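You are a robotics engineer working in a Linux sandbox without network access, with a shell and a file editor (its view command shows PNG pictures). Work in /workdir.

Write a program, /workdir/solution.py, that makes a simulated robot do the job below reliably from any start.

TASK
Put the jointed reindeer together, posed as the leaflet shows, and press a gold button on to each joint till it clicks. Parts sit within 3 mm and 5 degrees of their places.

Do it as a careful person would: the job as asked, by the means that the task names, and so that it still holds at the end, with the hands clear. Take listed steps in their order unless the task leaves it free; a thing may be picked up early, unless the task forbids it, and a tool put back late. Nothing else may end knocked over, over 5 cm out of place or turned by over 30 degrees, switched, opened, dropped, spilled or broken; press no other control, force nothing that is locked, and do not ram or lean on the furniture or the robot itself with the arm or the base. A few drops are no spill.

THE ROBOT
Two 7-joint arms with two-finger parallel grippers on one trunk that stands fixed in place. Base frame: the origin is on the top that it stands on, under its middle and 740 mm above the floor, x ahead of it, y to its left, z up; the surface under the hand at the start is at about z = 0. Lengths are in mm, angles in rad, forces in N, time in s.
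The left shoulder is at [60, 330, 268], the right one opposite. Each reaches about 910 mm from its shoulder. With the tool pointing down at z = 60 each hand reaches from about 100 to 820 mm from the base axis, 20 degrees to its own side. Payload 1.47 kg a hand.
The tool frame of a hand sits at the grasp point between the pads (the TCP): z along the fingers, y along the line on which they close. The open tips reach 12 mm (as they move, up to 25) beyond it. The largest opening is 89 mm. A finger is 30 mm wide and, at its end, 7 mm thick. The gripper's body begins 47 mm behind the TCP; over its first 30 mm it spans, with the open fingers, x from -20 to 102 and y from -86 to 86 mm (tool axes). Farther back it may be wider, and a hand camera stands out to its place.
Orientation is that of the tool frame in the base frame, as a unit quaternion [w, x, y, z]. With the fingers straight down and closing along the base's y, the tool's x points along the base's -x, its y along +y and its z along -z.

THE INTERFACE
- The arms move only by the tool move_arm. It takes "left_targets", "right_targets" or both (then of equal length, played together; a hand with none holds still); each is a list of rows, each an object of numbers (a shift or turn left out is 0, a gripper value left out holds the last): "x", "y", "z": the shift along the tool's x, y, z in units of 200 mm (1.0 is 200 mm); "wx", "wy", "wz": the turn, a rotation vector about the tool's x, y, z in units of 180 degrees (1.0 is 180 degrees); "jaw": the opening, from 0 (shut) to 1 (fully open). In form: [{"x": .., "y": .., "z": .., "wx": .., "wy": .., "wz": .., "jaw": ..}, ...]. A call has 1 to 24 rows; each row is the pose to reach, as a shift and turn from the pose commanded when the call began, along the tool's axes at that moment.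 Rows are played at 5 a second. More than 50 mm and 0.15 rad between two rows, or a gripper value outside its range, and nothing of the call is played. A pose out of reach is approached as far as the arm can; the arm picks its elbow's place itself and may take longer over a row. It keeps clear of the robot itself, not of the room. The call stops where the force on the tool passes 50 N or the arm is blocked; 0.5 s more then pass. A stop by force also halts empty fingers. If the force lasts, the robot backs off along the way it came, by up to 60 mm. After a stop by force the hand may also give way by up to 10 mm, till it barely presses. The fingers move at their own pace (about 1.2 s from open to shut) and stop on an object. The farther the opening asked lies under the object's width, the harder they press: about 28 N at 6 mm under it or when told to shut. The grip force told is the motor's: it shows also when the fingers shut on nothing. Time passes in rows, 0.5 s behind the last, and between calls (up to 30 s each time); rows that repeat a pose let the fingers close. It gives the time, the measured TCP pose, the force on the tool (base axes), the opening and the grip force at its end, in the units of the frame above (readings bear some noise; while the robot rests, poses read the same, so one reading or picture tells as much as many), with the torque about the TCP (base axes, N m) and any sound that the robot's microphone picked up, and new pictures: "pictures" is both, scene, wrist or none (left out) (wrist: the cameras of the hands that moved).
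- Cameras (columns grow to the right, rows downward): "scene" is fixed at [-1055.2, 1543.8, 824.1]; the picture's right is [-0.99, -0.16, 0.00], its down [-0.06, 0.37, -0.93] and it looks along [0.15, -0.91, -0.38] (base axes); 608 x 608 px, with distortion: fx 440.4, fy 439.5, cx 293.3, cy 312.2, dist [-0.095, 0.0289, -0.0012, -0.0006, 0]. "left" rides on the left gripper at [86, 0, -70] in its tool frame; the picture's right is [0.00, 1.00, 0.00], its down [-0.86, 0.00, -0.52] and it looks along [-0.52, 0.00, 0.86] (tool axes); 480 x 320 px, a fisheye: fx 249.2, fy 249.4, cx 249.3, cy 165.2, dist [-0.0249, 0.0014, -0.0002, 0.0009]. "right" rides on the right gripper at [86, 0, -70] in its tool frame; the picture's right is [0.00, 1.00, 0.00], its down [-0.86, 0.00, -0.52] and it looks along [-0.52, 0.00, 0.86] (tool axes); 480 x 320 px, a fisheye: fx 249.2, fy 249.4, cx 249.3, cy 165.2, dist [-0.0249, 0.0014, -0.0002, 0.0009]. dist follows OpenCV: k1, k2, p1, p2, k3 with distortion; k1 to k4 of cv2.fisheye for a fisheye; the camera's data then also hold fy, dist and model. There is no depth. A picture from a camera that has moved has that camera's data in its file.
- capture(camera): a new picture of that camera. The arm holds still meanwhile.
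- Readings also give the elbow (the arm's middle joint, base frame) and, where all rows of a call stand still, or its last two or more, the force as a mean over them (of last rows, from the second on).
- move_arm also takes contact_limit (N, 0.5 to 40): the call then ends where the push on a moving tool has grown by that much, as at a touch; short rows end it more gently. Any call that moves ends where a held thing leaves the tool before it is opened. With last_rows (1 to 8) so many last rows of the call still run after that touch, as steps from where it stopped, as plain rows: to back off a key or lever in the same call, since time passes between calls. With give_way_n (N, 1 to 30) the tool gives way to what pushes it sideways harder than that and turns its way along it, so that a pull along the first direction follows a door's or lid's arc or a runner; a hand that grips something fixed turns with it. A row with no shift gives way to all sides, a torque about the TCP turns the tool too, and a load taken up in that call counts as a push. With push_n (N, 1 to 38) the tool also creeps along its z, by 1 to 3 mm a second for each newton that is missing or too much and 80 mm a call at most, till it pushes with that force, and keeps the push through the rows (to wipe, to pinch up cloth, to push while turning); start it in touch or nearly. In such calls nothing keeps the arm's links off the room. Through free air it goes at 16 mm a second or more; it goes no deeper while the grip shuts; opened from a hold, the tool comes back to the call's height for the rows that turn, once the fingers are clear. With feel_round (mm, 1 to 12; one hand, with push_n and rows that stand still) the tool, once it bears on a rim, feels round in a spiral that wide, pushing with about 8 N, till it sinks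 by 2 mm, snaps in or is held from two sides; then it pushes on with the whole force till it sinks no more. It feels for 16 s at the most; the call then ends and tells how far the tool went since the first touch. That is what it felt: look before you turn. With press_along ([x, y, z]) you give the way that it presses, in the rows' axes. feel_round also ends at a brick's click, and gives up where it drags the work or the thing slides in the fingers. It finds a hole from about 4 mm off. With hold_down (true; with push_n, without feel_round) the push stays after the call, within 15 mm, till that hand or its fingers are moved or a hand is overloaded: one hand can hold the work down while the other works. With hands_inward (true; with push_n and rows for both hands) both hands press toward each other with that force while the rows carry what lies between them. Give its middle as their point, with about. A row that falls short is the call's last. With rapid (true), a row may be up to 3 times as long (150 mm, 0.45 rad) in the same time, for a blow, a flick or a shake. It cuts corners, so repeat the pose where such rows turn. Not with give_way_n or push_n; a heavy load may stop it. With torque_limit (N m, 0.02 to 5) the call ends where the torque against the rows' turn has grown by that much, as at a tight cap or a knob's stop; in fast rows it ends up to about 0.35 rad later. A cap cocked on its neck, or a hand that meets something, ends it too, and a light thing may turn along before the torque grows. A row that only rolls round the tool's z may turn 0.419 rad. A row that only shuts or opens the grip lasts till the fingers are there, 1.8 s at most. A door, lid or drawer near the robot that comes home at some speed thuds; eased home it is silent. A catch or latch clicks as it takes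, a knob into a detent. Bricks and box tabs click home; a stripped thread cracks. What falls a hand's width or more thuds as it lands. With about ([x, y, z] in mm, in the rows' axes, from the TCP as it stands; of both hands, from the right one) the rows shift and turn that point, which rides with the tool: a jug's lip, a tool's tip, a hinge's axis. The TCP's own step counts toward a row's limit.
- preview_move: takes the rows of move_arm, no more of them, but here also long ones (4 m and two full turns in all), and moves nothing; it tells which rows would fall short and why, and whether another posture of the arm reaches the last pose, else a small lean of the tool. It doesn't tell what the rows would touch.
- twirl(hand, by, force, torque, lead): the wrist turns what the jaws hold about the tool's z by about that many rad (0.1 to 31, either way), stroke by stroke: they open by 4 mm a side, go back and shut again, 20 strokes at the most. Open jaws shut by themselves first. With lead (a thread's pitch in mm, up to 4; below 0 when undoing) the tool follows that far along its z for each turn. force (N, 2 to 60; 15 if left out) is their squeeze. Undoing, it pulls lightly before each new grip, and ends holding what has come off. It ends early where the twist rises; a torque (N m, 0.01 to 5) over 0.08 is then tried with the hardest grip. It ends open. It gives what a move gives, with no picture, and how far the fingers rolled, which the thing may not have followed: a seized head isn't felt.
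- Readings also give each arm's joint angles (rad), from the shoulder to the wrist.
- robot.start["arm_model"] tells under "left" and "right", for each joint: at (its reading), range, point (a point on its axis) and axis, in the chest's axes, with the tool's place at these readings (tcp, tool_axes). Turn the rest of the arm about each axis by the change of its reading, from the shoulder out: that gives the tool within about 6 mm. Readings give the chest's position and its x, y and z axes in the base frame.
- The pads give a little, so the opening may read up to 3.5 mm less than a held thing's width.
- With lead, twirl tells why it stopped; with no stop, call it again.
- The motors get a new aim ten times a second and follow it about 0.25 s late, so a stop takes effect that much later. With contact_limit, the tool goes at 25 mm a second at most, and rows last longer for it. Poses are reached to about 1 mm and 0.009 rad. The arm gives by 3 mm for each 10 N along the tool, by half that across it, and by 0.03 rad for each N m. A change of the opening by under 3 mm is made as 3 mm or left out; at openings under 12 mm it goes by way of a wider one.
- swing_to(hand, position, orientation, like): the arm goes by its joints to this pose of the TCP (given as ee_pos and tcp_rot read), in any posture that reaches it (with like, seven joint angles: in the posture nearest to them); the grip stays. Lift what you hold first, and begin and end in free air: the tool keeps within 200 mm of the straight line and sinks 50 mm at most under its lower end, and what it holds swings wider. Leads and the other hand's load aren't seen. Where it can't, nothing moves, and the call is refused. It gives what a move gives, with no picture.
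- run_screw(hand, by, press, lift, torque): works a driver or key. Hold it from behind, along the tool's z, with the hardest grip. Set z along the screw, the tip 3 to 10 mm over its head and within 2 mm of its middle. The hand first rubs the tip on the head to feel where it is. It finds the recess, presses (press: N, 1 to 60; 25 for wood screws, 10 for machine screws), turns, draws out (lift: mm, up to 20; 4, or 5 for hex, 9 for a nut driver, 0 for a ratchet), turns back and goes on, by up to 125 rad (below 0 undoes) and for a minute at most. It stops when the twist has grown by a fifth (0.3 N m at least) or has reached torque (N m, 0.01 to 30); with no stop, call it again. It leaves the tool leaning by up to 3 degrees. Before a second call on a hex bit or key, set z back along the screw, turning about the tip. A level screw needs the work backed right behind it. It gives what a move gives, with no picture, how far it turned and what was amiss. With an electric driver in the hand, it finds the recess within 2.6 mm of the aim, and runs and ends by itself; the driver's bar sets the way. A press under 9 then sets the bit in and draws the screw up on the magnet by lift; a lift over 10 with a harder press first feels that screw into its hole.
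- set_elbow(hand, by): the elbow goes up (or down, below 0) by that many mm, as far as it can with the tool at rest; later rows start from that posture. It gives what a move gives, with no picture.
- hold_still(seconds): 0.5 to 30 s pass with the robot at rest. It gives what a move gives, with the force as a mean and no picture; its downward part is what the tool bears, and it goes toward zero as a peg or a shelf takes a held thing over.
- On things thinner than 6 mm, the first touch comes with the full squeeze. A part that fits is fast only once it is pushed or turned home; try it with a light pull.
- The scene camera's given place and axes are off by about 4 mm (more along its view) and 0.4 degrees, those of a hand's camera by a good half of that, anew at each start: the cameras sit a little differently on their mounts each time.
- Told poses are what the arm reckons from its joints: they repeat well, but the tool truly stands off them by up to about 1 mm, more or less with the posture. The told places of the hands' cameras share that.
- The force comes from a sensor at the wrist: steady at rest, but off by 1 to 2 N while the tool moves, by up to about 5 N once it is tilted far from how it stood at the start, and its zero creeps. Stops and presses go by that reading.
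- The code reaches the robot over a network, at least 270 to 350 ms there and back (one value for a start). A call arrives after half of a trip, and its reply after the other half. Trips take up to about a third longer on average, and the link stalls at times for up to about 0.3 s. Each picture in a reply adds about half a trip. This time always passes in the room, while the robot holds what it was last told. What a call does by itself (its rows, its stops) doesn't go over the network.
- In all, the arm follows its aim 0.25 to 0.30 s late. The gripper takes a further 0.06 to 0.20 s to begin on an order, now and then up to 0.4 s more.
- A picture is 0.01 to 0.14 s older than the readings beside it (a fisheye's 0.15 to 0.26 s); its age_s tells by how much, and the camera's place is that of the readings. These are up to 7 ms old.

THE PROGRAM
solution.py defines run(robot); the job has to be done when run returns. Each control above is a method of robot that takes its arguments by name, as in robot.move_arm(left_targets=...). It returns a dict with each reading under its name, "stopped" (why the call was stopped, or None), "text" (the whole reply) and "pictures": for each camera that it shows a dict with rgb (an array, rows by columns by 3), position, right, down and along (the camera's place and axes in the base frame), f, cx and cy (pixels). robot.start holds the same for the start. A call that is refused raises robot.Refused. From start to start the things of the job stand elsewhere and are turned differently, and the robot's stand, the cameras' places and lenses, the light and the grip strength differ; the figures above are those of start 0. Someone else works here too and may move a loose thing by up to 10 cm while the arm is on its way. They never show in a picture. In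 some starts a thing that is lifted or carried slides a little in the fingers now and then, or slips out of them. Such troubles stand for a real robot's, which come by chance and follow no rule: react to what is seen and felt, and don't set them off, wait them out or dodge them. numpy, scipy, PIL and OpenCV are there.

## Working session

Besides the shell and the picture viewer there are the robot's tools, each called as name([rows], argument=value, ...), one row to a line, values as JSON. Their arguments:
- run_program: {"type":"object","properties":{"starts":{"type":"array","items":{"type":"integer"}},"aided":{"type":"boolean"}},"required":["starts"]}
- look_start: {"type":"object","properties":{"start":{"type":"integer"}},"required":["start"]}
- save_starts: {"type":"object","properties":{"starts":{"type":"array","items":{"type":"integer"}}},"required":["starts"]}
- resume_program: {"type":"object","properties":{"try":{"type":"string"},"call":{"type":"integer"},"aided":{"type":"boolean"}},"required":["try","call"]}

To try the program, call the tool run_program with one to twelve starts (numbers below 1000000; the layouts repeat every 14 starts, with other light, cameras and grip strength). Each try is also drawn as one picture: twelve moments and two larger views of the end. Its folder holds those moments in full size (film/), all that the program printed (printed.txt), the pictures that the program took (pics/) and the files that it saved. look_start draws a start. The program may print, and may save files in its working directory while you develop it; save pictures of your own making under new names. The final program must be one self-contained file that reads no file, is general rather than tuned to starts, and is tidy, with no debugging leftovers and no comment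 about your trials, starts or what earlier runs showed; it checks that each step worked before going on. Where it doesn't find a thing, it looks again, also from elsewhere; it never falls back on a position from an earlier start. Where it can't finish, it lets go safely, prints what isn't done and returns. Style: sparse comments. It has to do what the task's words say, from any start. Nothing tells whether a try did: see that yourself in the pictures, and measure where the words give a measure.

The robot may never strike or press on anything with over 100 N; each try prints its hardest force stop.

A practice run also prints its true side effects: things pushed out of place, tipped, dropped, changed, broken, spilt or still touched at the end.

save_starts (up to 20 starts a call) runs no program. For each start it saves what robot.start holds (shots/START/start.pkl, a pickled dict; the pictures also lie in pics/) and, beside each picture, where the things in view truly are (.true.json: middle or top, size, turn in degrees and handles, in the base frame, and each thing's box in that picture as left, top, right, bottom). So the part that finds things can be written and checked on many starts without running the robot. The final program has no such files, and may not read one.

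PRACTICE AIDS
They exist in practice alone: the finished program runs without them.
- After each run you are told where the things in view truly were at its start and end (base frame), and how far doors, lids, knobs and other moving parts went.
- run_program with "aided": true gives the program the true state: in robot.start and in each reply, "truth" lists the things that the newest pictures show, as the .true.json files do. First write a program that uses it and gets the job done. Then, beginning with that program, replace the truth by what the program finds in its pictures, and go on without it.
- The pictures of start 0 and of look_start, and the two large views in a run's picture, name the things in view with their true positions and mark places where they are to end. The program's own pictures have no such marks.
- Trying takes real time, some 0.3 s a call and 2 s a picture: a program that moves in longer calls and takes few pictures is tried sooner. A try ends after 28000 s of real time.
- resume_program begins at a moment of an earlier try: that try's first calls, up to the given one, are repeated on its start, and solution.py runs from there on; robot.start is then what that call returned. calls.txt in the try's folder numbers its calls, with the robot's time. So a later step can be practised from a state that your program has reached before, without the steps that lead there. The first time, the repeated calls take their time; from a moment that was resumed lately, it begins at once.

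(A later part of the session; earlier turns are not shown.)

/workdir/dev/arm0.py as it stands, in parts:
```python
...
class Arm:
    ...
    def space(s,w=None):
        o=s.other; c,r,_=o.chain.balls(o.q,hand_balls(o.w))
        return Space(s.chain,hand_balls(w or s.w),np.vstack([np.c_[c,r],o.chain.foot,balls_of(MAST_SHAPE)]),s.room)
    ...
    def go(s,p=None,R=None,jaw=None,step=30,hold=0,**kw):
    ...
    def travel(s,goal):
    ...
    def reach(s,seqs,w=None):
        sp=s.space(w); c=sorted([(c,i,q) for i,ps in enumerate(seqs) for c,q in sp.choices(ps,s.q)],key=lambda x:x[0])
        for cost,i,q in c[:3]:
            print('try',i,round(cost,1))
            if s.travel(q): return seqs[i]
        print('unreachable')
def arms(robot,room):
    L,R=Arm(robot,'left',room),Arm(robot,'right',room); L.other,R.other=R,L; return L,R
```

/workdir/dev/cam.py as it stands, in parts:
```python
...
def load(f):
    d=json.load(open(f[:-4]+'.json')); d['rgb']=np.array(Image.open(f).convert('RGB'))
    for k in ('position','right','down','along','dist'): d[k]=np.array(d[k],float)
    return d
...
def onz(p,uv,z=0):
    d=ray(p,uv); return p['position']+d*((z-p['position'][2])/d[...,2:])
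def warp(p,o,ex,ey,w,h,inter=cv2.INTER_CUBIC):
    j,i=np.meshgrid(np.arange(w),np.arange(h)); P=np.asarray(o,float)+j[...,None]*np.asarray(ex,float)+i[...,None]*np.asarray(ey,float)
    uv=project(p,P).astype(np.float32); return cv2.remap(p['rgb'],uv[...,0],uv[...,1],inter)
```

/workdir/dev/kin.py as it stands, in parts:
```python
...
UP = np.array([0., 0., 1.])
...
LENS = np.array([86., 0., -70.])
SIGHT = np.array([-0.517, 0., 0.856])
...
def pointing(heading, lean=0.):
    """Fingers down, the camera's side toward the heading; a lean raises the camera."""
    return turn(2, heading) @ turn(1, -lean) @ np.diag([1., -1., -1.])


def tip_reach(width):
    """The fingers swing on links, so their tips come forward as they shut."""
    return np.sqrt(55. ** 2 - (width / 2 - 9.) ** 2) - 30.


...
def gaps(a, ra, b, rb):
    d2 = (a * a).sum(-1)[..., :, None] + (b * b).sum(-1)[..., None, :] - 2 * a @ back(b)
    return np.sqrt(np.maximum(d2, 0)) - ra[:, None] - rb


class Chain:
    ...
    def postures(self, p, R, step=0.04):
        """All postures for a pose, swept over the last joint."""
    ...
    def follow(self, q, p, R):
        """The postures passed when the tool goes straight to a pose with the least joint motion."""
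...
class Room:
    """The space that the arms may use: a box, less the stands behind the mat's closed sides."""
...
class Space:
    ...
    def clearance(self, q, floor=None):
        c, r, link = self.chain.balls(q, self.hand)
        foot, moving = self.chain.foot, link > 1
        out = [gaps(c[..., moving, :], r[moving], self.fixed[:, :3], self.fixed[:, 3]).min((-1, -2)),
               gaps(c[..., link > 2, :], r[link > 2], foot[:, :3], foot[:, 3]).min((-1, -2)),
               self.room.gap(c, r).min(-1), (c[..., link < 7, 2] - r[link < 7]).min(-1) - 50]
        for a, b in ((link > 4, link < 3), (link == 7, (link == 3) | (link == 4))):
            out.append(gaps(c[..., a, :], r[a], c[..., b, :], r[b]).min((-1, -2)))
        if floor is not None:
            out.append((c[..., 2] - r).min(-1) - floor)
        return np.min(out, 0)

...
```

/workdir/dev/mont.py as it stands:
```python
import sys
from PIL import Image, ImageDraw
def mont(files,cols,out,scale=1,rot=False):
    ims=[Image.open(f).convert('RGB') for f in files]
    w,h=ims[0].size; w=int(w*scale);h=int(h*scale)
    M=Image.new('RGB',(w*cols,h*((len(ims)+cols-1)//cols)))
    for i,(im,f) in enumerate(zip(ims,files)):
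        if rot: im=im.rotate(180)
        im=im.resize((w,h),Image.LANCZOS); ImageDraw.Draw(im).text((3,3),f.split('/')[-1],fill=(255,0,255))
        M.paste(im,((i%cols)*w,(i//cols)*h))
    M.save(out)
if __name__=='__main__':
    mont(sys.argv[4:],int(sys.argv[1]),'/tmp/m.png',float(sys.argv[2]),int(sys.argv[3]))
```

```bash
cd /workdir/dev; cat > e4.py <<'EOF'
import re
def probe(A,poses,end,n=16):
    rows=[]
    def row(p,R):
        a=A.cR.T@(p-A.cp)/200; b=Rotation.from_matrix(A.cR.T@R).as_rotvec()/np.pi
        return dict(zip(('x','y','z','wx','wy','wz'),map(float,[*a,*b])))
    ps=list(poses)+[(poses[-1][0]+(end-poses[-1][0])*i/n,poses[-1][1]) for i in range(1,n+1)]
    t=A.r.preview_move(**{A.side+'_targets':[row(*x) for x in ps]})['text']
    m=re.search(r'\(row (\d+): (.*?); short by ([\d.]+)',t)
    q=A.q; k=int(m[1]) if m else len(ps)
    for x in ps[:k]: q=A.chain.follow(q,*x)[0,-1]
    return k-len(poses),ps[k-1][0].round(),q,int(A.space().clearance(q)),int(A.space(88).clearance(q)),(m[2][-12:],m[3]) if m else None
def run(robot):
    L,R=arms(robot,Room([-600,-980],[620,560],[(1,383)]))
    R.go(jaw=30,hold=4)
    R.reach([[(np.array([60,-480,z]),pointing(-1.57)) for z in (110,30)]])
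    for w in (30,88):
      R.go(jaw=w,hold=4)
      for lean in (0,-.2,-.4) if w==30 else (0,):
        for h in (0,.7,-.7,1.57,-1.57) if lean==0 else (0,):
          for z in (28,80):
            Rr=pointing(-1.57+h,lean)
            print(w,lean,h,z,probe(R,[(R.cp,Rr),(np.array([60,-480,z]),Rr)],np.array([60,-390,z]),18))
    R.go(jaw=30,hold=4)
    R.reach([[(np.array([60,-580,z]),pointing(-1.57)) for z in (110,30)]])
    R.travel(min(R.chain.postures(np.array([60,-580,110.]),pointing(-1.57)),key=lambda q:abs(q[2])+abs(q[4])))
    for lean in (0,-.4):
        for h in (0,1.57,2.8) if lean==0 else (0,):
            Rr=pointing(-1.57+h,lean);z=28
            print('normal',lean,h,z,probe(R,[(R.cp,Rr),(np.array([60,-580,z]),Rr)],np.array([60,-400,z]),18))
    R.reach([[(np.array([200,0,z]),pointing(0)) for z in (110,30)]])
    for h in (0,1.57,-1.57):
        Rr=pointing(h)
        print('mast',h,probe(R,[(R.cp,Rr),(np.array([200,0,28]),Rr)],np.array([100,0,28]),20))
    R.reach([[(np.array([20,-130,z]),pointing(-1.57)) for z in (110,30)]])
    for h in (-1.57,0):
        Rr=pointing(h)
        print('mast',h,probe(R,[(R.cp,Rr),(np.array([20,-130,28]),Rr)],np.array([20,-30,28]),20))
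EOF
cat kin.py arm0.py e4.py > ../solution.py
```

```text
(no output)
```

run_program(starts=[7], aided=true)

```text
start 7: the program ran to its end; ended at 47 s after 46 calls; force stops 0; side effects: none; picture: runs/007_start7/film.png
truly, at the start (base frame, mm): reindeer body middle [186.0, -363.0, 7.0], turned -91.0 degrees; reindeer hind leg middle [169.0, -49.0, 14.0], turned -103.0 degrees; reindeer hind leg middle [144.0, -160.0, 14.0], turned -103.0 degrees; reindeer foreleg middle [156.0, -105.0, 14.0], turned -103.0 degrees; reindeer foreleg middle [130.0, -216.0, 14.0], turned -103.0 degrees; reindeer tail middle [174.0, -605.0, 14.0], turned -98.0 degrees; reindeer head middle [177.0, -702.0, 14.0], turned -98.0 degrees; snap button middle [176.0, -509.0, 5.0], turned -101.0 degrees; snap button middle [-13.0, -244.0, 5.0], turned -65.0 degrees; snap button middle [31.0, -474.0, 5.0], turned -77.0 degrees; snap button middle [23.0, -200.0, 5.0], turned -69.0 degrees; snap button middle [-7.0, -562.0, 5.0], turned -68.0 degrees; snap button middle [6.0, -111.0, 5.0], turned -86.0 degrees; ribbed rest middle [179.0, -662.0, 6.0], turned -8.0 degrees; leaflet middle [514.0, -256.0, 131.0], turned -89.0 degrees; ribbed rest middle [150.0, -132.0, 6.0], turned -13.0 degrees
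truly, at the end (base frame, mm): reindeer body middle [186.0, -363.0, 7.0], turned -91.0 degrees; reindeer hind leg middle [169.0, -49.0, 14.0], turned -103.0 degrees; reindeer hind leg middle [144.0, -160.0, 14.0], turned -103.0 degrees; reindeer foreleg middle [156.0, -105.0, 14.0], turned -103.0 degrees; reindeer foreleg middle [130.0, -216.0, 14.0], turned -103.0 degrees; reindeer tail middle [174.0, -605.0, 14.0], turned -98.0 degrees; reindeer head middle [177.0, -702.0, 14.0], turned -98.0 degrees; snap button middle [176.0, -509.0, 5.0], turned -101.0 degrees; snap button middle [-13.0, -244.0, 5.0], turned -65.0 degrees; snap button middle [31.0, -474.0, 5.0], turned -77.0 degrees; snap button middle [23.0, -200.0, 5.0], turned -69.0 degrees; snap button middle [6.0, -111.0, 5.0], turned -86.0 degrees; ribbed rest middle [150.0, -132.0, 6.0], turned -13.0 degrees; leaflet middle [514.0, -256.0, 131.0], turned -89.0 degrees
94,  2.27, -0.94, -3.46]), 16, 16, ("robot's body", '23.0'))
88 0 -1.57 28 (0, array([  60, -480,   28]), array([-1.04, -0.1 , -0.47,  2.85,  3.02, -0.38, -1.4 ]), 14, 14, ("robot's body", '74.0'))
88 0 -1.57 80 (0, array([  60, -480,   80]), array([-1.09, -0.32, -0.37,  2.83,  2.94, -0.62, -1.28]), 16, 16, ("robot's body", '23.0'))
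right go [  60. -480.  110.] err [ 0.1 -0.1 -0.1] [-3. -0. -4.] dq 0.0 clr 45 f [-0.4 -0.1  0. ] w 30.4 0.1  time: 23.4
try 0 4.9
right swing [ 0.16 -0.8  -1.31  2.57  2.23 -1.06 -2.05] dq 0.01 err [ 0.1  0.3 -0.4] clr 115  time: 25.4
right swing [-1.59 -0.62  0.02  2.95  0.02  0.81 -0.01] dq 0.04 err [-0.1  0.1 -0.5] clr 68  time: 29.7
normal 0 0 28 (8, array([  60., -500.,   28.]), array([-1.59, -0.73,  0.07,  3.3 ,  0.08,  0.57, -0.04]), 2, 2, ('he shoulder)', '10.0'))
normal 0 1.57 28 (8, array([  60., -500.,   28.]), array([-1.47, -0.73, -0.29,  3.29, -0.35,  0.59, -1.4 ]), 0, 0, ('he shoulder)', '10.0'))
normal 0 2.8 28 (8, array([  60., -500.,   28.]), array([-1.35, -0.75, -0.59,  3.27, -0.68,  0.65, -2.46]), 2, 2, ('he shoulder)', '10.0'))
normal -0.4 0 28 (17, array([  60., -410.,   28.]), array([-1.61, -0.71,  0.07,  3.25,  0.06,  1.  , -0.03]), 0, 15, ("robot's body", '5.0'))
try 0 3.7
right swing [ 0.14 -0.48  0.32  2.87  0.07  0.6   1.02] dq 0.01 err [ 0.55  0.1  -0.08] clr 26  time: 34.8
right swing [ 0.46 -0.35  0.29  2.85  0.01  0.52  1.12] dq 0.02 err [-0.72 -0.07  0.09] clr 39  time: 36.2
right swing [ 1.03 -0.18  0.15  2.61  0.04  0.71  1.14] dq 0.04 err [-0.   0.5  0.4] clr 41  time: 37.9
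mast 0 (20, array([100.,   0.,  28.]), array([ 1.13,  0.  ,  0.32,  2.75, -0.  ,  0.4 ,  1.45]), -19, -19, None)
mast 1.57 (20, array([100.,   0.,  28.]), array([ 1.29, -0.  ,  0.16,  2.75, -0.  ,  0.4 , -0.12]), -32, -35, None)
mast -1.57 (20, array([100.,   0.,  28.]), array([ 0.96,  0.  ,  0.49,  2.75, -0.  ,  0.4 ,  3.02]), -32, -35, None)
try 0 8.9
right swing [ 0.78 -0.73  0.28  2.87 -1.55 -0.13 -0.  ] dq 0.03 err [-0.63 -0.3  -0.24] clr 63  time: 42.6
right swing [ 0.57 -0.9   0.53  2.91 -2.22 -0.63 -0.57] dq 0.01 err [ 0.37 -0.09 -0.36] clr 35  time: 44.4
right swing [ 0.22 -0.77  1.12  2.72 -2.31 -1.01 -0.9 ] dq 0.04 err [-0.4  0.1  0.3] clr 28  time: 46.1
mast -1.57 (12, array([ 20., -70.,  28.]), array([-0.3 , -0.62,  1.74,  2.58, -2.12, -0.74, -0.97]), 0, 0, ("robot's body", '4.0'))
mast 0 (8, array([ 20., -90.,  28.]), array([-0.73, -0.21,  2.36,  2.54, -2.81, -0.47, -1.8 ]), -40, -40, ("robot's body", '6.0'))
```

```bash
cd /workdir; cat runs/007*/printed.txt | sed 's/array//g' | head -30
```

```text
right go [  68.4 -730.6  281.3] err [ 0.2  0.1 -0.2] [0. 0. 2.] dq 0.0 clr 124 f [-0.1  0.1  0. ] w 30.0 0.1  time: 2.5
try 0 9.5
right swing [-0.66 -0.54 -0.63  2.82  2.71 -0.81 -2.49] dq 0.07 err [ 0.2  0.3 -0.1] clr 45  time: 8.1
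right go [  60. -480.  110.] err [ 0.1 -0.1  0. ] [-3. -0. -4.] dq 0.01 clr 45 f [-0.2  0.   0. ] w 30.0 0.0  time: 9.9
30 0 0 28 (7, ([  60., -445.,   28.]), ([-0.57, -0.32, -0.71,  3.01,  2.62, -0.43, -2.34]), 8, 8, ("robot's body", '6.0'))
30 0 0 80 (6, ([  60., -450.,   80.]), ([-0.63, -0.58, -0.61,  2.97,  2.65, -0.73, -2.35]), 16, 16, ("robot's body", '3.0'))
30 0 0.7 28 (8, ([  60., -440.,   28.]), ([-0.35, -0.45, -0.81,  3.07,  2.42, -0.5 , -2.73]), 2, 2, ("robot's body", '4.0'))
30 0 0.7 80 (9, ([  60., -435.,   80.]), ([-0.44, -0.76, -0.67,  3.04,  2.53, -0.84, -2.8 ]), 0, 0, ("robot's body", '8.0'))
30 0 -0.7 28 (8, ([  60., -440.,   28.]), ([-0.81, -0.28, -0.54,  3.01,  2.77, -0.4 , -1.85]), 6, 6, ("robot's body", '8.0'))
30 0 -0.7 80 (7, ([  60., -445.,   80.]), ([-0.85, -0.52, -0.46,  2.96,  2.78, -0.69, -1.85]), 13, 13, ("robot's body", '4.0'))
30 0 1.57 28 (0, ([  60, -480,   28]), ([ 0.02, -0.61, -1.21,  3.  ,  2.1 , -0.67, -3.33]), 29, 14, ("robot's body", '36.0'))
30 0 1.57 80 (3, ([  60., -465.,   80.]), ([-0.15, -0.86, -0.93,  2.99,  2.3 , -0.96, -3.44]), 28, 2, ("robot's body", '8.0'))
30 0 -1.57 28 (4, ([  60., -460.,   28.]), ([-1.06, -0.17, -0.41,  2.92,  2.96, -0.38, -1.3 ]), 23, -5, ("robot's body", '3.0'))
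30 0 -1.57 80 (5, ([  60., -455.,   80.]), ([-1.11, -0.42, -0.32,  2.91,  2.93, -0.64, -1.23]), 18, -7, ("robot's body", '7.0'))
30 -0.2 0 28 (10, ([  60., -430.,   28.]), ([ 0.69,  0.  , -2.26,  2.85,  3.15, -0.49, -3.15]), 21, 27, ("robot's body", '4.0'))
30 -0.2 0 80 (11, ([  60., -425.,   80.]), ([-0.48, -0.44, -0.86,  2.89,  2.76, -0.79, -2.53]), 22, 22, ("robot's body", '4.0'))
30 -0.4 0 28 (14, ([  60., -410.,   28.]), ([ 0.55, -0.37, -1.96,  2.8 ,  2.7 , -0.65, -2.52]), 0, 17, ("robot's body", '5.0'))
30 -0.4 0 80 (13, ([  60., -415.,   80.]), ([-0.08, -0.21, -1.39,  2.77,  2.93, -0.82, -2.82]), 17, 28, ("robot's body", '7.0'))
right go [  60. -480.  110.] err [ 0.1 -0.1 -0.1] [-3. -0. -4.] dq 0.0 clr 45 f [-0.3  0.1 -0.1] w 88.0 0.1  time: 17.4
88 0 0 28 (7, ([  60., -445.,   28.]), ([-0.57, -0.32, -0.71,  3.01,  2.62, -0.43, -2.34]), 8, 8, ("robot's body", '6.0'))
88 0 0 80 (6, ([  60., -450.,   80.]), ([-0.63, -0.58, -0.61,  2.97,  2.65, -0.73, -2.35]), 16, 16, ("robot's body", '3.0'))
88 0 0.7 28 (8, ([  60., -440.,   28.]), ([-0.35, -0.45, -0.81,  3.07,  2.42, -0.5 , -2.73]), 2, 2, ("robot's body", '5.0'))
88 0 0.7 80 (9, ([  60., -435.,   80.]), ([-0.44, -0.76, -0.67,  3.04,  2.53, -0.84, -2.8 ]), 0, 0, ("robot's body", '8.0'))
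88 0 -0.7 28 (8, ([  60., -440.,   28.]), ([-0.81, -0.28, -0.54,  3.01,  2.77, -0.4 , -1.85]), 6, 6, ("robot's body", '8.0'))
88 0 -0.7 80 (7, ([  60., -445.,   80.]), ([-0.85, -0.52, -0.46,  2.96,  2.78, -0.69, -1.85]), 13, 13, ("robot's body", '4.0'))
88 0 1.57 28 (0, ([  60, -480,   28]), ([ 0.02, -0.61, -1.21,  3.  ,  2.1 , -0.67, -3.33]), 14, 14, ("robot's body", '74.0'))
88 0 1.57 80 (0, ([  60, -480,   80]), ([-0.12, -0.83, -1.  ,  2.94,  2.27, -0.94, -3.46]), 16, 16, ("robot's body", '23.0'))
88 0 -1.57 28 (0, ([  60, -480,   28]), ([-1.04, -0.1 , -0.47,  2.85,  3.02, -0.38, -1.4 ]), 14, 14, ("robot's body", '74.0'))
88 0 -1.57 80 (0, ([  60, -480,   80]), ([-1.09, -0.32, -0.37,  2.83,  2.94, -0.62, -1.28]), 16, 16, ("robot's body", '23.0'))
right go [  60. -480.  110.] err [ 0.1 -0.1 -0.1] [-3. -0. -4.] dq 0.0 clr 45 f [-0.4 -0.1  0. ] w 30.4 0.1  time: 23.4
```

```bash
cd /workdir/dev; python3 - <<'EOF'
s=open('kin.py').read()
s=s.replace("""self.fixed[:, 3]).min((-1, -2)),
               gaps(c[..., link > 2, :], r[link > 2], foot[:, :3], foot[:, 3]).min((-1, -2)),""","""self.fixed[:, 3]).min((-1, -2)) - 12,
               gaps(c[..., link > 2, :], r[link > 2], foot[:, :3], foot[:, 3]).min((-1, -2)) - 14,""")
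s=s.replace("c[..., b, :], r[b]).min((-1, -2)))","c[..., b, :], r[b]).min((-1, -2)) - 14)")
open('kin.py','w').write(s)
EOF
cat > e5.py <<'EOF'
def view(A,t,dist,hs,lean=0.543):
    s=A.reach([[(np.array(t)-pointing(h,lean)@(LENS+SIGHT*dist)+UP*dz,pointing(h,lean)) for dz in (50,0)] for h in hs])
    if s: A.go(*s[1],hold=2,pictures='wrist'); A.go(*s[0])
def run(robot):
    L,R=arms(robot,Room([-600,-570],[620,620],[(1,383)]))
    allh=np.arange(0,6.28,.52); r=np.radians
    L.reach([[(np.array([300,420,300.]),pointing(h))] for h in allh])
    view(R,[192,-23,4],150,[0]); view(R,[192,-23,4],150,[1.57]);view(R,[192,-23,4],150,[-1.57])
    view(R,[228,-298,16],140,[r(95)]); view(R,[228,-298,16],140,[r(-85)]); view(R,[228,-298,16],140,[r(185)])
    view(R,[204,-204,16],135,[r(95)]); view(R,[204,-204,16],135,[r(-85)])
    R.reach([[(np.array([200,-23,60.]),pointing(0))]])
    for h in (0,1.3,0,-1.3): R.go(R=pointing(h),hold=2,pictures='wrist')
    R.go([280,-100,60],pointing(0))
    for w in (88,70,40,14,0):
        R.go([280,-100,35],jaw=w,hold=5); R.go([280,-100,5],contact_limit=3,step=2); print('tip',tip_reach(w),R.p)
    R.go([280,-100,120],jaw=88)
    s=R.reach([[(np.array([60,-160,z]),pointing(h)) for z in (90,30)] for h in (0,-.3,.3)]); R.go(*s[1],hold=2,pictures='wrist'); R.go(*s[0])
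    R.reach([[(np.array([130,-100,100.]),pointing(-.8))]]); robot.capture(camera='right')
    R.reach([[(np.array([300,-100,200.]),pointing(0))]])
    L.reach([[(np.array([300,0,170.]),pointing(1.57,-.9))]]); robot.capture(camera='left')
    R.go(jaw=20,hold=5); R.go(R=pointing(-1.57),hold=2); robot.capture(camera='left')
    R.reach([[(np.array([300,-330,300.]),pointing(h))] for h in allh])
    for t in ([267,228,16],[247,174,16]):
        for h in (71,-109): view(L,t,135,[r(h)])
EOF
cat kin.py arm0.py e5.py > ../solution.py
```

```text
(no output)
```

run_program(starts=[10], aided=true)

```text
start 10: the program ran to its end; ended at 178 s after 72 calls; force stops 0; side effects: none; picture: runs/008_start10/film.png
truly, at the start (base frame, mm): reindeer body middle [192.0, -23.0, 7.0], turned -91.0 degrees; reindeer hind leg middle [305.0, 335.0, 14.0], turned -109.0 degrees; reindeer hind leg middle [267.0, 228.0, 14.0], turned -109.0 degrees; reindeer foreleg middle [285.0, 281.0, 14.0], turned -109.0 degrees; reindeer foreleg middle [247.0, 174.0, 14.0], turned -109.0 degrees; reindeer tail middle [204.0, -204.0, 14.0], turned -85.0 degrees; reindeer head middle [228.0, -298.0, 14.0], turned -85.0 degrees; snap button middle [32.0, -131.0, 5.0], turned -70.0 degrees; snap button middle [164.0, 278.0, 5.0], turned -112.0 degrees; snap button middle [47.0, -176.0, 5.0], turned -73.0 degrees; snap button middle [140.0, 242.0, 5.0], turned -115.0 degrees; snap button middle [75.0, -222.0, 5.0], turned -99.0 degrees; snap button middle [27.0, 210.0, 5.0], turned -115.0 degrees; leaflet middle [506.0, -10.0, 131.0], turned -90.0 degrees; ribbed rest middle [221.0, -258.0, 6.0], turned 5.0 degrees; ribbed rest middle [276.0, 255.0, 6.0], turned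 -19.0 degrees
truly, at the end (base frame, mm): reindeer body middle [192.0, -23.0, 7.0], turned -91.0 degrees; reindeer hind leg middle [305.0, 335.0, 14.0], turned -109.0 degrees; reindeer hind leg middle [267.0, 228.0, 14.0], turned -109.0 degrees; reindeer foreleg middle [285.0, 281.0, 14.0], turned -109.0 degrees; reindeer foreleg middle [247.0, 174.0, 14.0], turned -109.0 degrees; reindeer tail middle [204.0, -204.0, 14.0], turned -85.0 degrees; reindeer head middle [228.0, -298.0, 14.0], turned -85.0 degrees; snap button middle [32.0, -131.0, 5.0], turned -70.0 degrees; snap button middle [164.0, 278.0, 5.0], turned -112.0 degrees; snap button middle [47.0, -176.0, 5.0], turned -73.0 degrees; snap button middle [140.0, 242.0, 5.0], turned -115.0 degrees; snap button middle [75.0, -222.0, 5.0], turned -99.0 degrees; snap button middle [27.0, 210.0, 5.0], turned -115.0 degrees; ribbed rest middle [276.0, 255.0, 6.0], turned -19.0 degrees; ribbed rest middle [221.0, -258.0, 6.0], turned 5.0 degrees; leaflet middle [506.0, -10.0, 131.0], turned -90.0 degrees
.37 -1.29 -1.53] dq 0.01 err [-0.11  0.62 -0.28] clr 68  time: 118.7
try 0 5.8
left swing [ 1.03 -0.42 -0.53  2.71  1.09  0.73  0.02] dq 0.04 err [-0.19  0.13 -0.43] clr 21  time: 123.0
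left swing [ 1.29 -0.38 -0.5   2.75  1.47  0.44  1.01] dq 0.06 err [-0.18 -0.   -0.2 ] clr 32  time: 125.1
right go [ 300. -100.  200.] err [ 0.1  0.4 -0.3] [-4.  0.  0.] dq 0.01 clr 59 f [-0.3 -0.2 -0.2] w 20.0 0.0  time: 128.6
right go [ 300. -100.  200.] err [-0.  -0.4  0.2] [-1.  4.  2.] dq 0.08 clr 65 f [ 0.5 -0.2  0.2] w 20.0 0.1  time: 132.3
try 1 6.1
right swing [ 2.47 -0.44 -1.5   2.1   2.46 -0.9  -0.32] dq 0.04 err [-0.45  0.22 -0.13] clr 40  time: 136.0
right swing [ 2.48  0.11 -1.37  1.55  2.74  0.2  -0.35] dq 0.05 err [ 0.76 -0.75 -0.03] clr 74  time: 139.1
right swing [ 0.91 -0.43 -0.4   1.94  0.42  1.03 -0.42] dq 0.02 err [-0.41 -0.18  0.73] clr 71  time: 143.5
right swing [ 0.43 -0.89 -0.28  2.5  -0.22  1.51 -0.25] dq 0.02 err [-0.2   0.    0.11] clr 47  time: 145.3
try 0 2.8
left swing [ 1.32 -0.32 -0.34  2.78 -0.59  1.12  2.63] dq 0.07 err [0.18 0.08 0.17] clr 78  time: 148.6
left go [254.8 192.6  46.6] err [-0.5  0.4 -0.3] [2. 2. 0.] dq 0.02 clr 75 f [0.  0.5 0.1] w 88.8 0.0  time: 150.3
left go [254.8 192.6  96.6] err [-0.1  0.3  0.3] [-2.  0. -2.] dq 0.02 clr 77 f [0.3 0.6 0.1] w 88.8 0.0  time: 151.7
try 0 5.5
left swing [ 0.56 -0.59 -0.76  2.93  0.13  0.89 -2.07] dq 0.0 err [0.12 0.22 0.07] clr 58  time: 158.0
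left go [279.2 263.4  46.6] err [ 0.1  0.2 -0. ] [ 2. -0. -2.] dq 0.0 clr 41 f [-0.1  0.4  0.3] w 88.8 0.0  time: 159.7
left go [279.2 263.4  96.6] err [-0.1  0.   0.6] [ 3. -2. -1.] dq 0.0 clr 58 f [-0.3  0.5  0. ] w 88.8 0.1  time: 161.1
try 0 4.0
left swing [ 0.17 -0.31  0.97  2.67 -0.16  1.03  2.42] dq 0.01 err [-0.12  0.08 -0.13] clr 65  time: 167.1
left go [234.8 138.6  46.6] err [-0.3 -0.5 -0. ] [ 4. -4. -1.] dq 0.01 clr 59 f [0.3 0.5 0.2] w 88.8 0.0  time: 168.8
left go [234.8 138.6  96.6] err [-0.  -0.1 -0.2] [ 2. -5. -1.] dq 0.01 clr 64 f [-0.1  0.7 -0.2] w 88.8 0.1  time: 170.2
try 0 6.4
left swing [ 0.23 -0.01  0.32  2.56 -1.66 -0.26  1.15] dq 0.08 err [ 0.41  0.32 -0.12] clr 34  time: 173.3
left swing [ 0.12  0.11 -0.26  2.61 -2.43 -0.84  0.5 ] dq 0.05 err [-0.18  0.12  0.27] clr 52  time: 175.2
left go [259.2 209.4  46.6] err [-0.6  0.  -0.2] [-2.  1.  4.] dq 0.0 clr 35 f [-0.1  0.6  0.2] w 88.8 0.1  time: 176.8
left go [259.2 209.4  96.6] err [-0.6  0.2  0.2] [-0. -2.  5.] dq 0.01 clr 52 f [-0.4  0.5  0.1] w 88.8 0.1  time: 178.2
```

```bash
cd /workdir; grep -B1 -E "^tip|refused|unreach|no route" runs/008*/printed.txt | cut -c1-330; python3 dev/mont.py 4 1 0 $(ls runs/008*/pics/*.png | tail -n +4)
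```

```text
left swing [ 0.27 -0.88 -0.42  2.46 -0.32  1.52 -2.63] dq 0.0 err [-0.39 -0.29 -0.2 ] clr 98  time: 2.4
unreachable
--
right go [ 280. -100.    5.] err [0.3 0.  7.3] [0. 2. 0.] dq 0.1 clr 23 f [0.  0.2 0.1] w 88.8 0.1 stopped in row 13 (right hand): the force on the tool changed by as much as was asked; the commanded pose now lies on the row's line, as far along as the tool got time: 87.5 / stopped in row 13 (right hand): the force on the tool c
tip 12.426406871192853 [ 280.3 -100.    12.3]
--
right go [ 280. -100.    5.] err [-0.4  0.4 13.6] [ 0. -0.  2.] dq 0.18 clr 26 f [-0.1 -0.2  1.4] w 70.0 0.4 stopped in row 10 (right hand): the force on the tool changed by as much as was asked; the commanded pose now lies on the row's line, as far along as the tool got time: 92.4 / stopped in row 10 (right hand): the force on 
tip 18.466483264210538 [279.6 -99.6  18.6]
--
right go [ 280. -100.    5.] err [ 0.2  0.1 19.1] [-0.  0. -2.] dq 0.23 clr 27 f [ 0.  -0.2  0.9] w 40.0 0.0 stopped in row 8 (right hand): the force on the tool changed by as much as was asked; the commanded pose now lies on the row's line, as far along as the tool got time: 96.9 / stopped in row 8 (right hand): the force on th
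tip 23.88877434122992 [280.2 -99.9  24.1]
--
right go [ 280. -100.    5.] err [ 0.  -0.1 20.3] [0. 2. 0.] dq 0.25 clr 28 f [-0.2  0.   0.6] w 14.0 0.1 stopped in row 7 (right hand): the force on the tool changed by as much as was asked; the commanded pose now lies on the row's line, as far along as the tool got time: 101.2 / stopped in row 7 (right hand): the force on the 
tip 24.963624334645182 [ 280.  -100.1   25.3]
--
right go [ 280. -100.    5.] err [-0.1  0.2 19.4] [ 0. -2.  0.] dq 0.23 clr 27 f [0.6 0.2 0.7] w 0.0 22.4 stopped in row 8 (right hand): the force on the tool changed by as much as was asked; the commanded pose now lies on the row's line, as far along as the tool got time: 105.6 / stopped in row 8 (right hand): the force on the 
tip 24.258639865002145 [279.9 -99.8  24.4]
```

View /tmp/m.png

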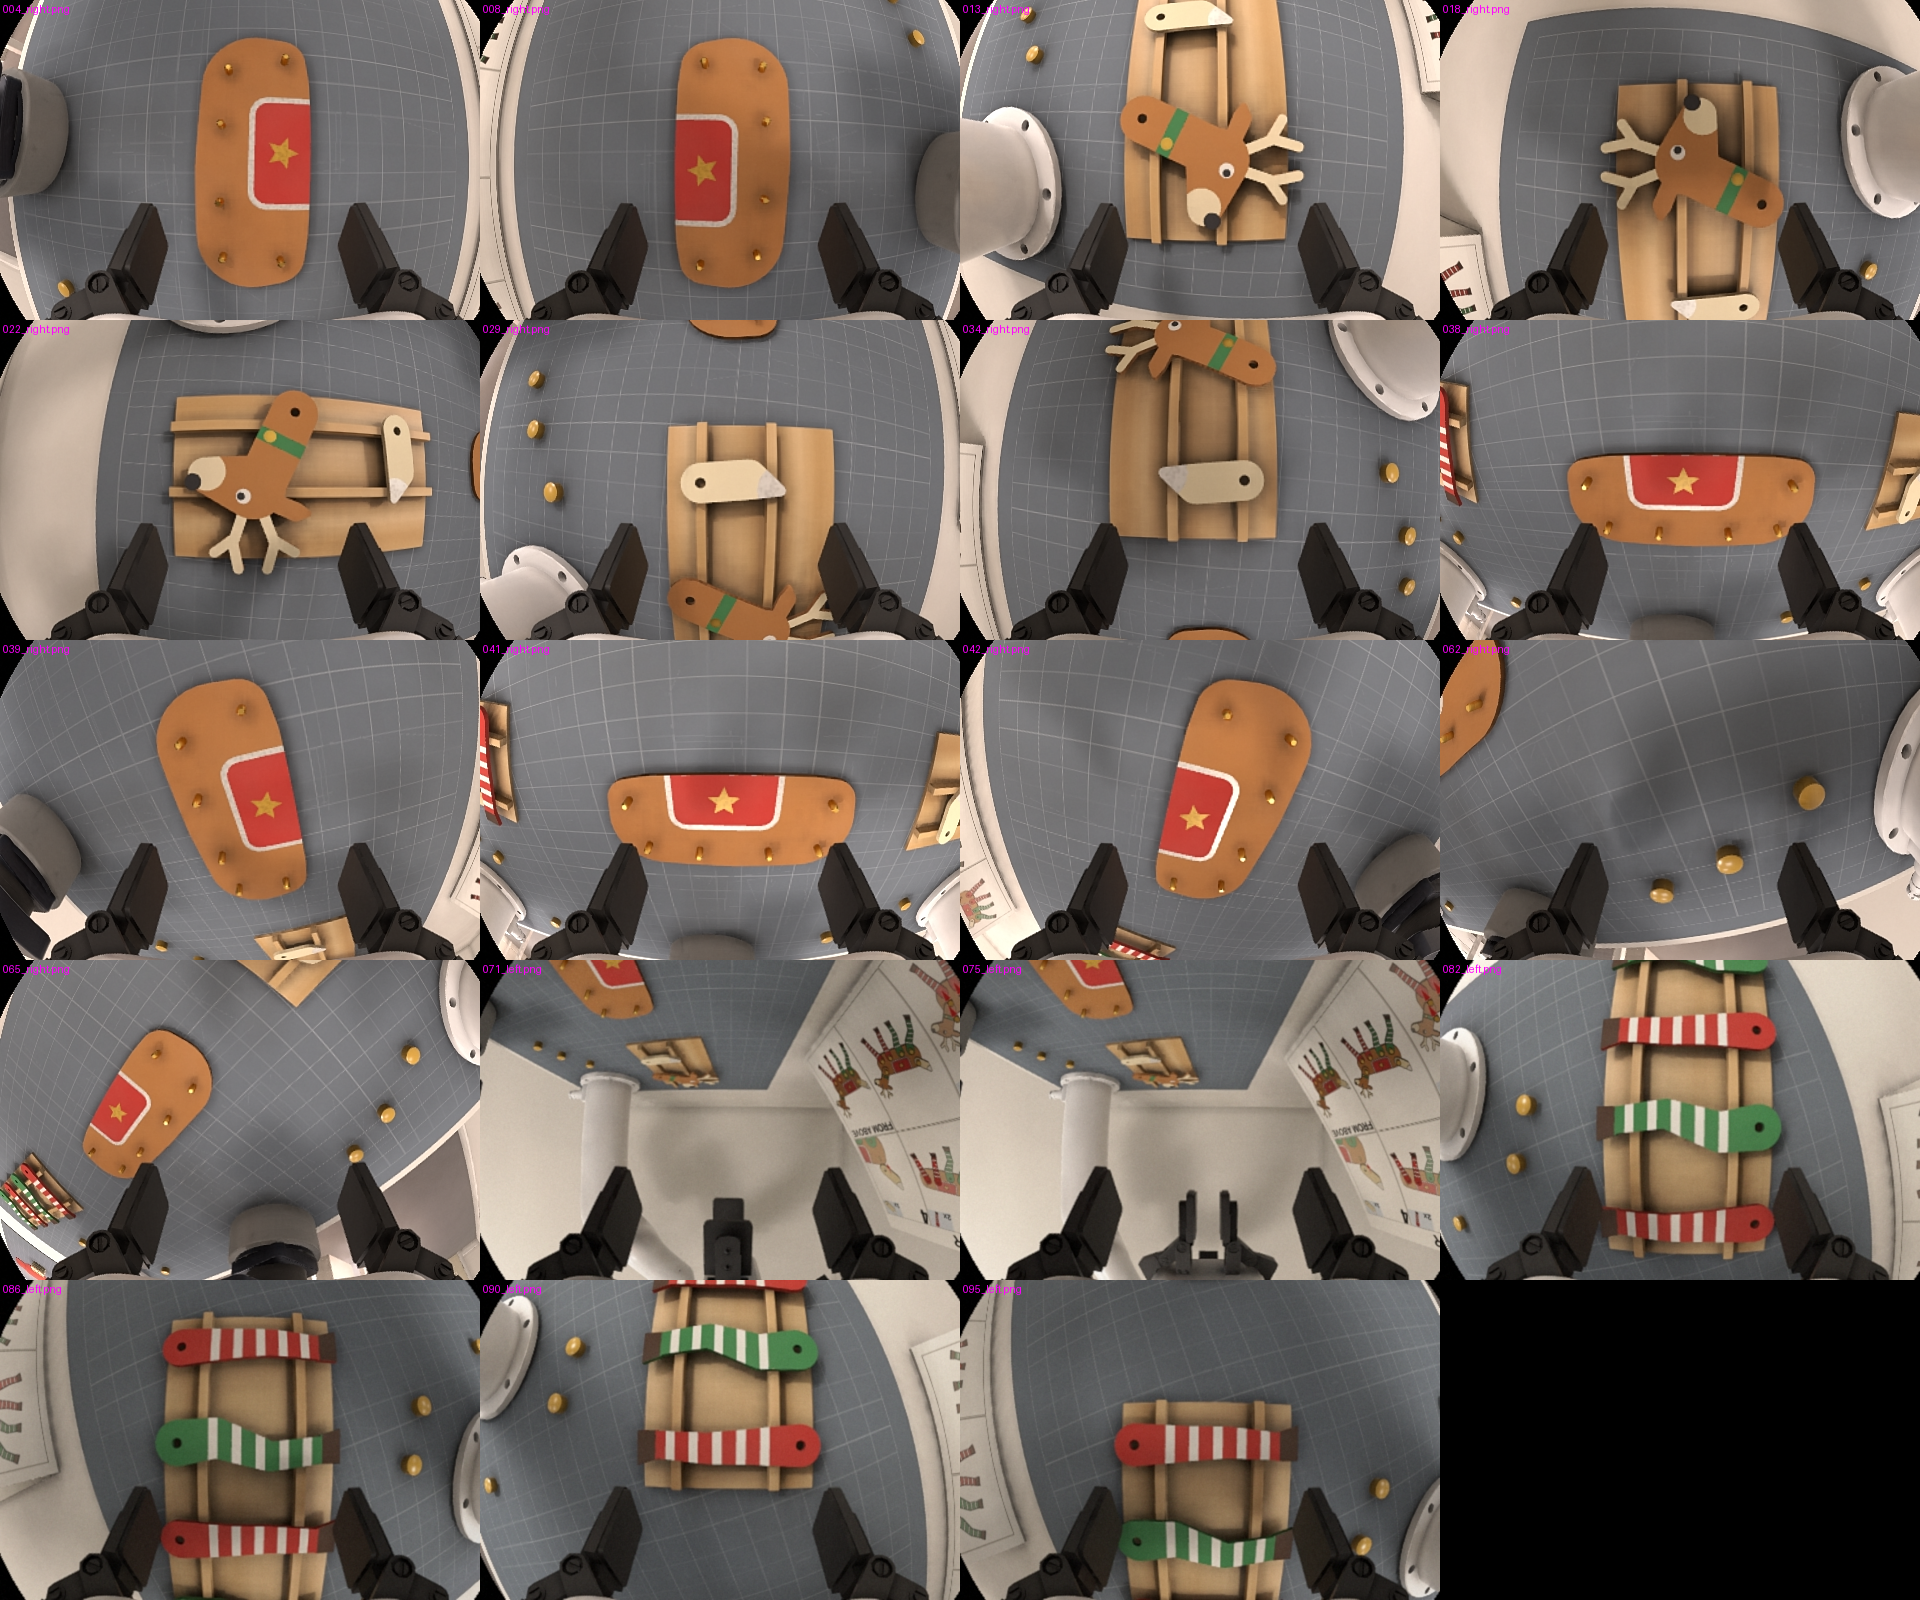

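```bash
cd /workdir/dev; cat > rect.py <<'EOF'
from cam import *
D='../runs/008_start10/pics/'
def panel(f,uv,yaw,z,x0,x1,y0,y1,k=7):
    p=load(D+f); o=onz(p,uv,z) if len(uv)==2 else np.array(uv); a=np.radians(yaw); ex=np.array([np.cos(a),np.sin(a),0]); ey=np.array([-ex[1],ex[0],0])
    if len(uv)==2:
        for _ in range(2):
            w=warp(p,o-ex*6-ey*6,ex*.1,ey*.1,121,121).max(2).astype(float); m=w<(w.min()+np.median(w))/2+10
            yy,xx=np.nonzero(m); o=o+ex*(xx.mean()*.1-6)+ey*(yy.mean()*.1-6)
        print(f,o.round(2),'hole d',2*np.sqrt(m.sum()*.01/np.pi))
    im=warp(p,o+ex*x0+ey*y1,ex/k,-ey/k,(x1-x0)*k,(y1-y0)*k)
    for x in range(-100,100,10):
        for y in range(-100,110,10):
            cv2.circle(im,((x-x0)*k,(y1-y)*k),2 if x and y else 3,(0,255,255) if x and y else (0,0,255),-1)
        cv2.putText(im,str(x),((x-x0)*k-8,12),0,.4,(255,255,255))
    for y in range(-100,110,10): cv2.putText(im,str(y),(0,(y1-y)*k+4),0,.4,(255,255,255))
    return im
ims=[panel('082_left.png',(319,167),-109,16,-22,18,-100,20),panel('095_left.png',(174,165),-109,16,-18,18,-100,20),panel('029_right.png',(220,163),-85,16,-18,18,-20,100),panel('013_right.png',(182,119),-85,16,-20,72,-20,100)]
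b=panel('004_right.png',(192,-23,4),-91,4,-102,102,-42,42)
Image.fromarray(np.vstack([np.hstack(ims),b])).save('/tmp/m.png')
EOF
python3 rect.py
```

```text
082_left.png [302.05 214.25  16.  ] hole d 5.509449223514659
095_left.png [285.85 160.34  16.  ] hole d 5.621548318775419
029_right.png [ 187.81 -204.44   16.  ] hole d 5.5497445515215915
013_right.png [ 186.4  -275.06   16.  ] hole d 5.652042124525014
```

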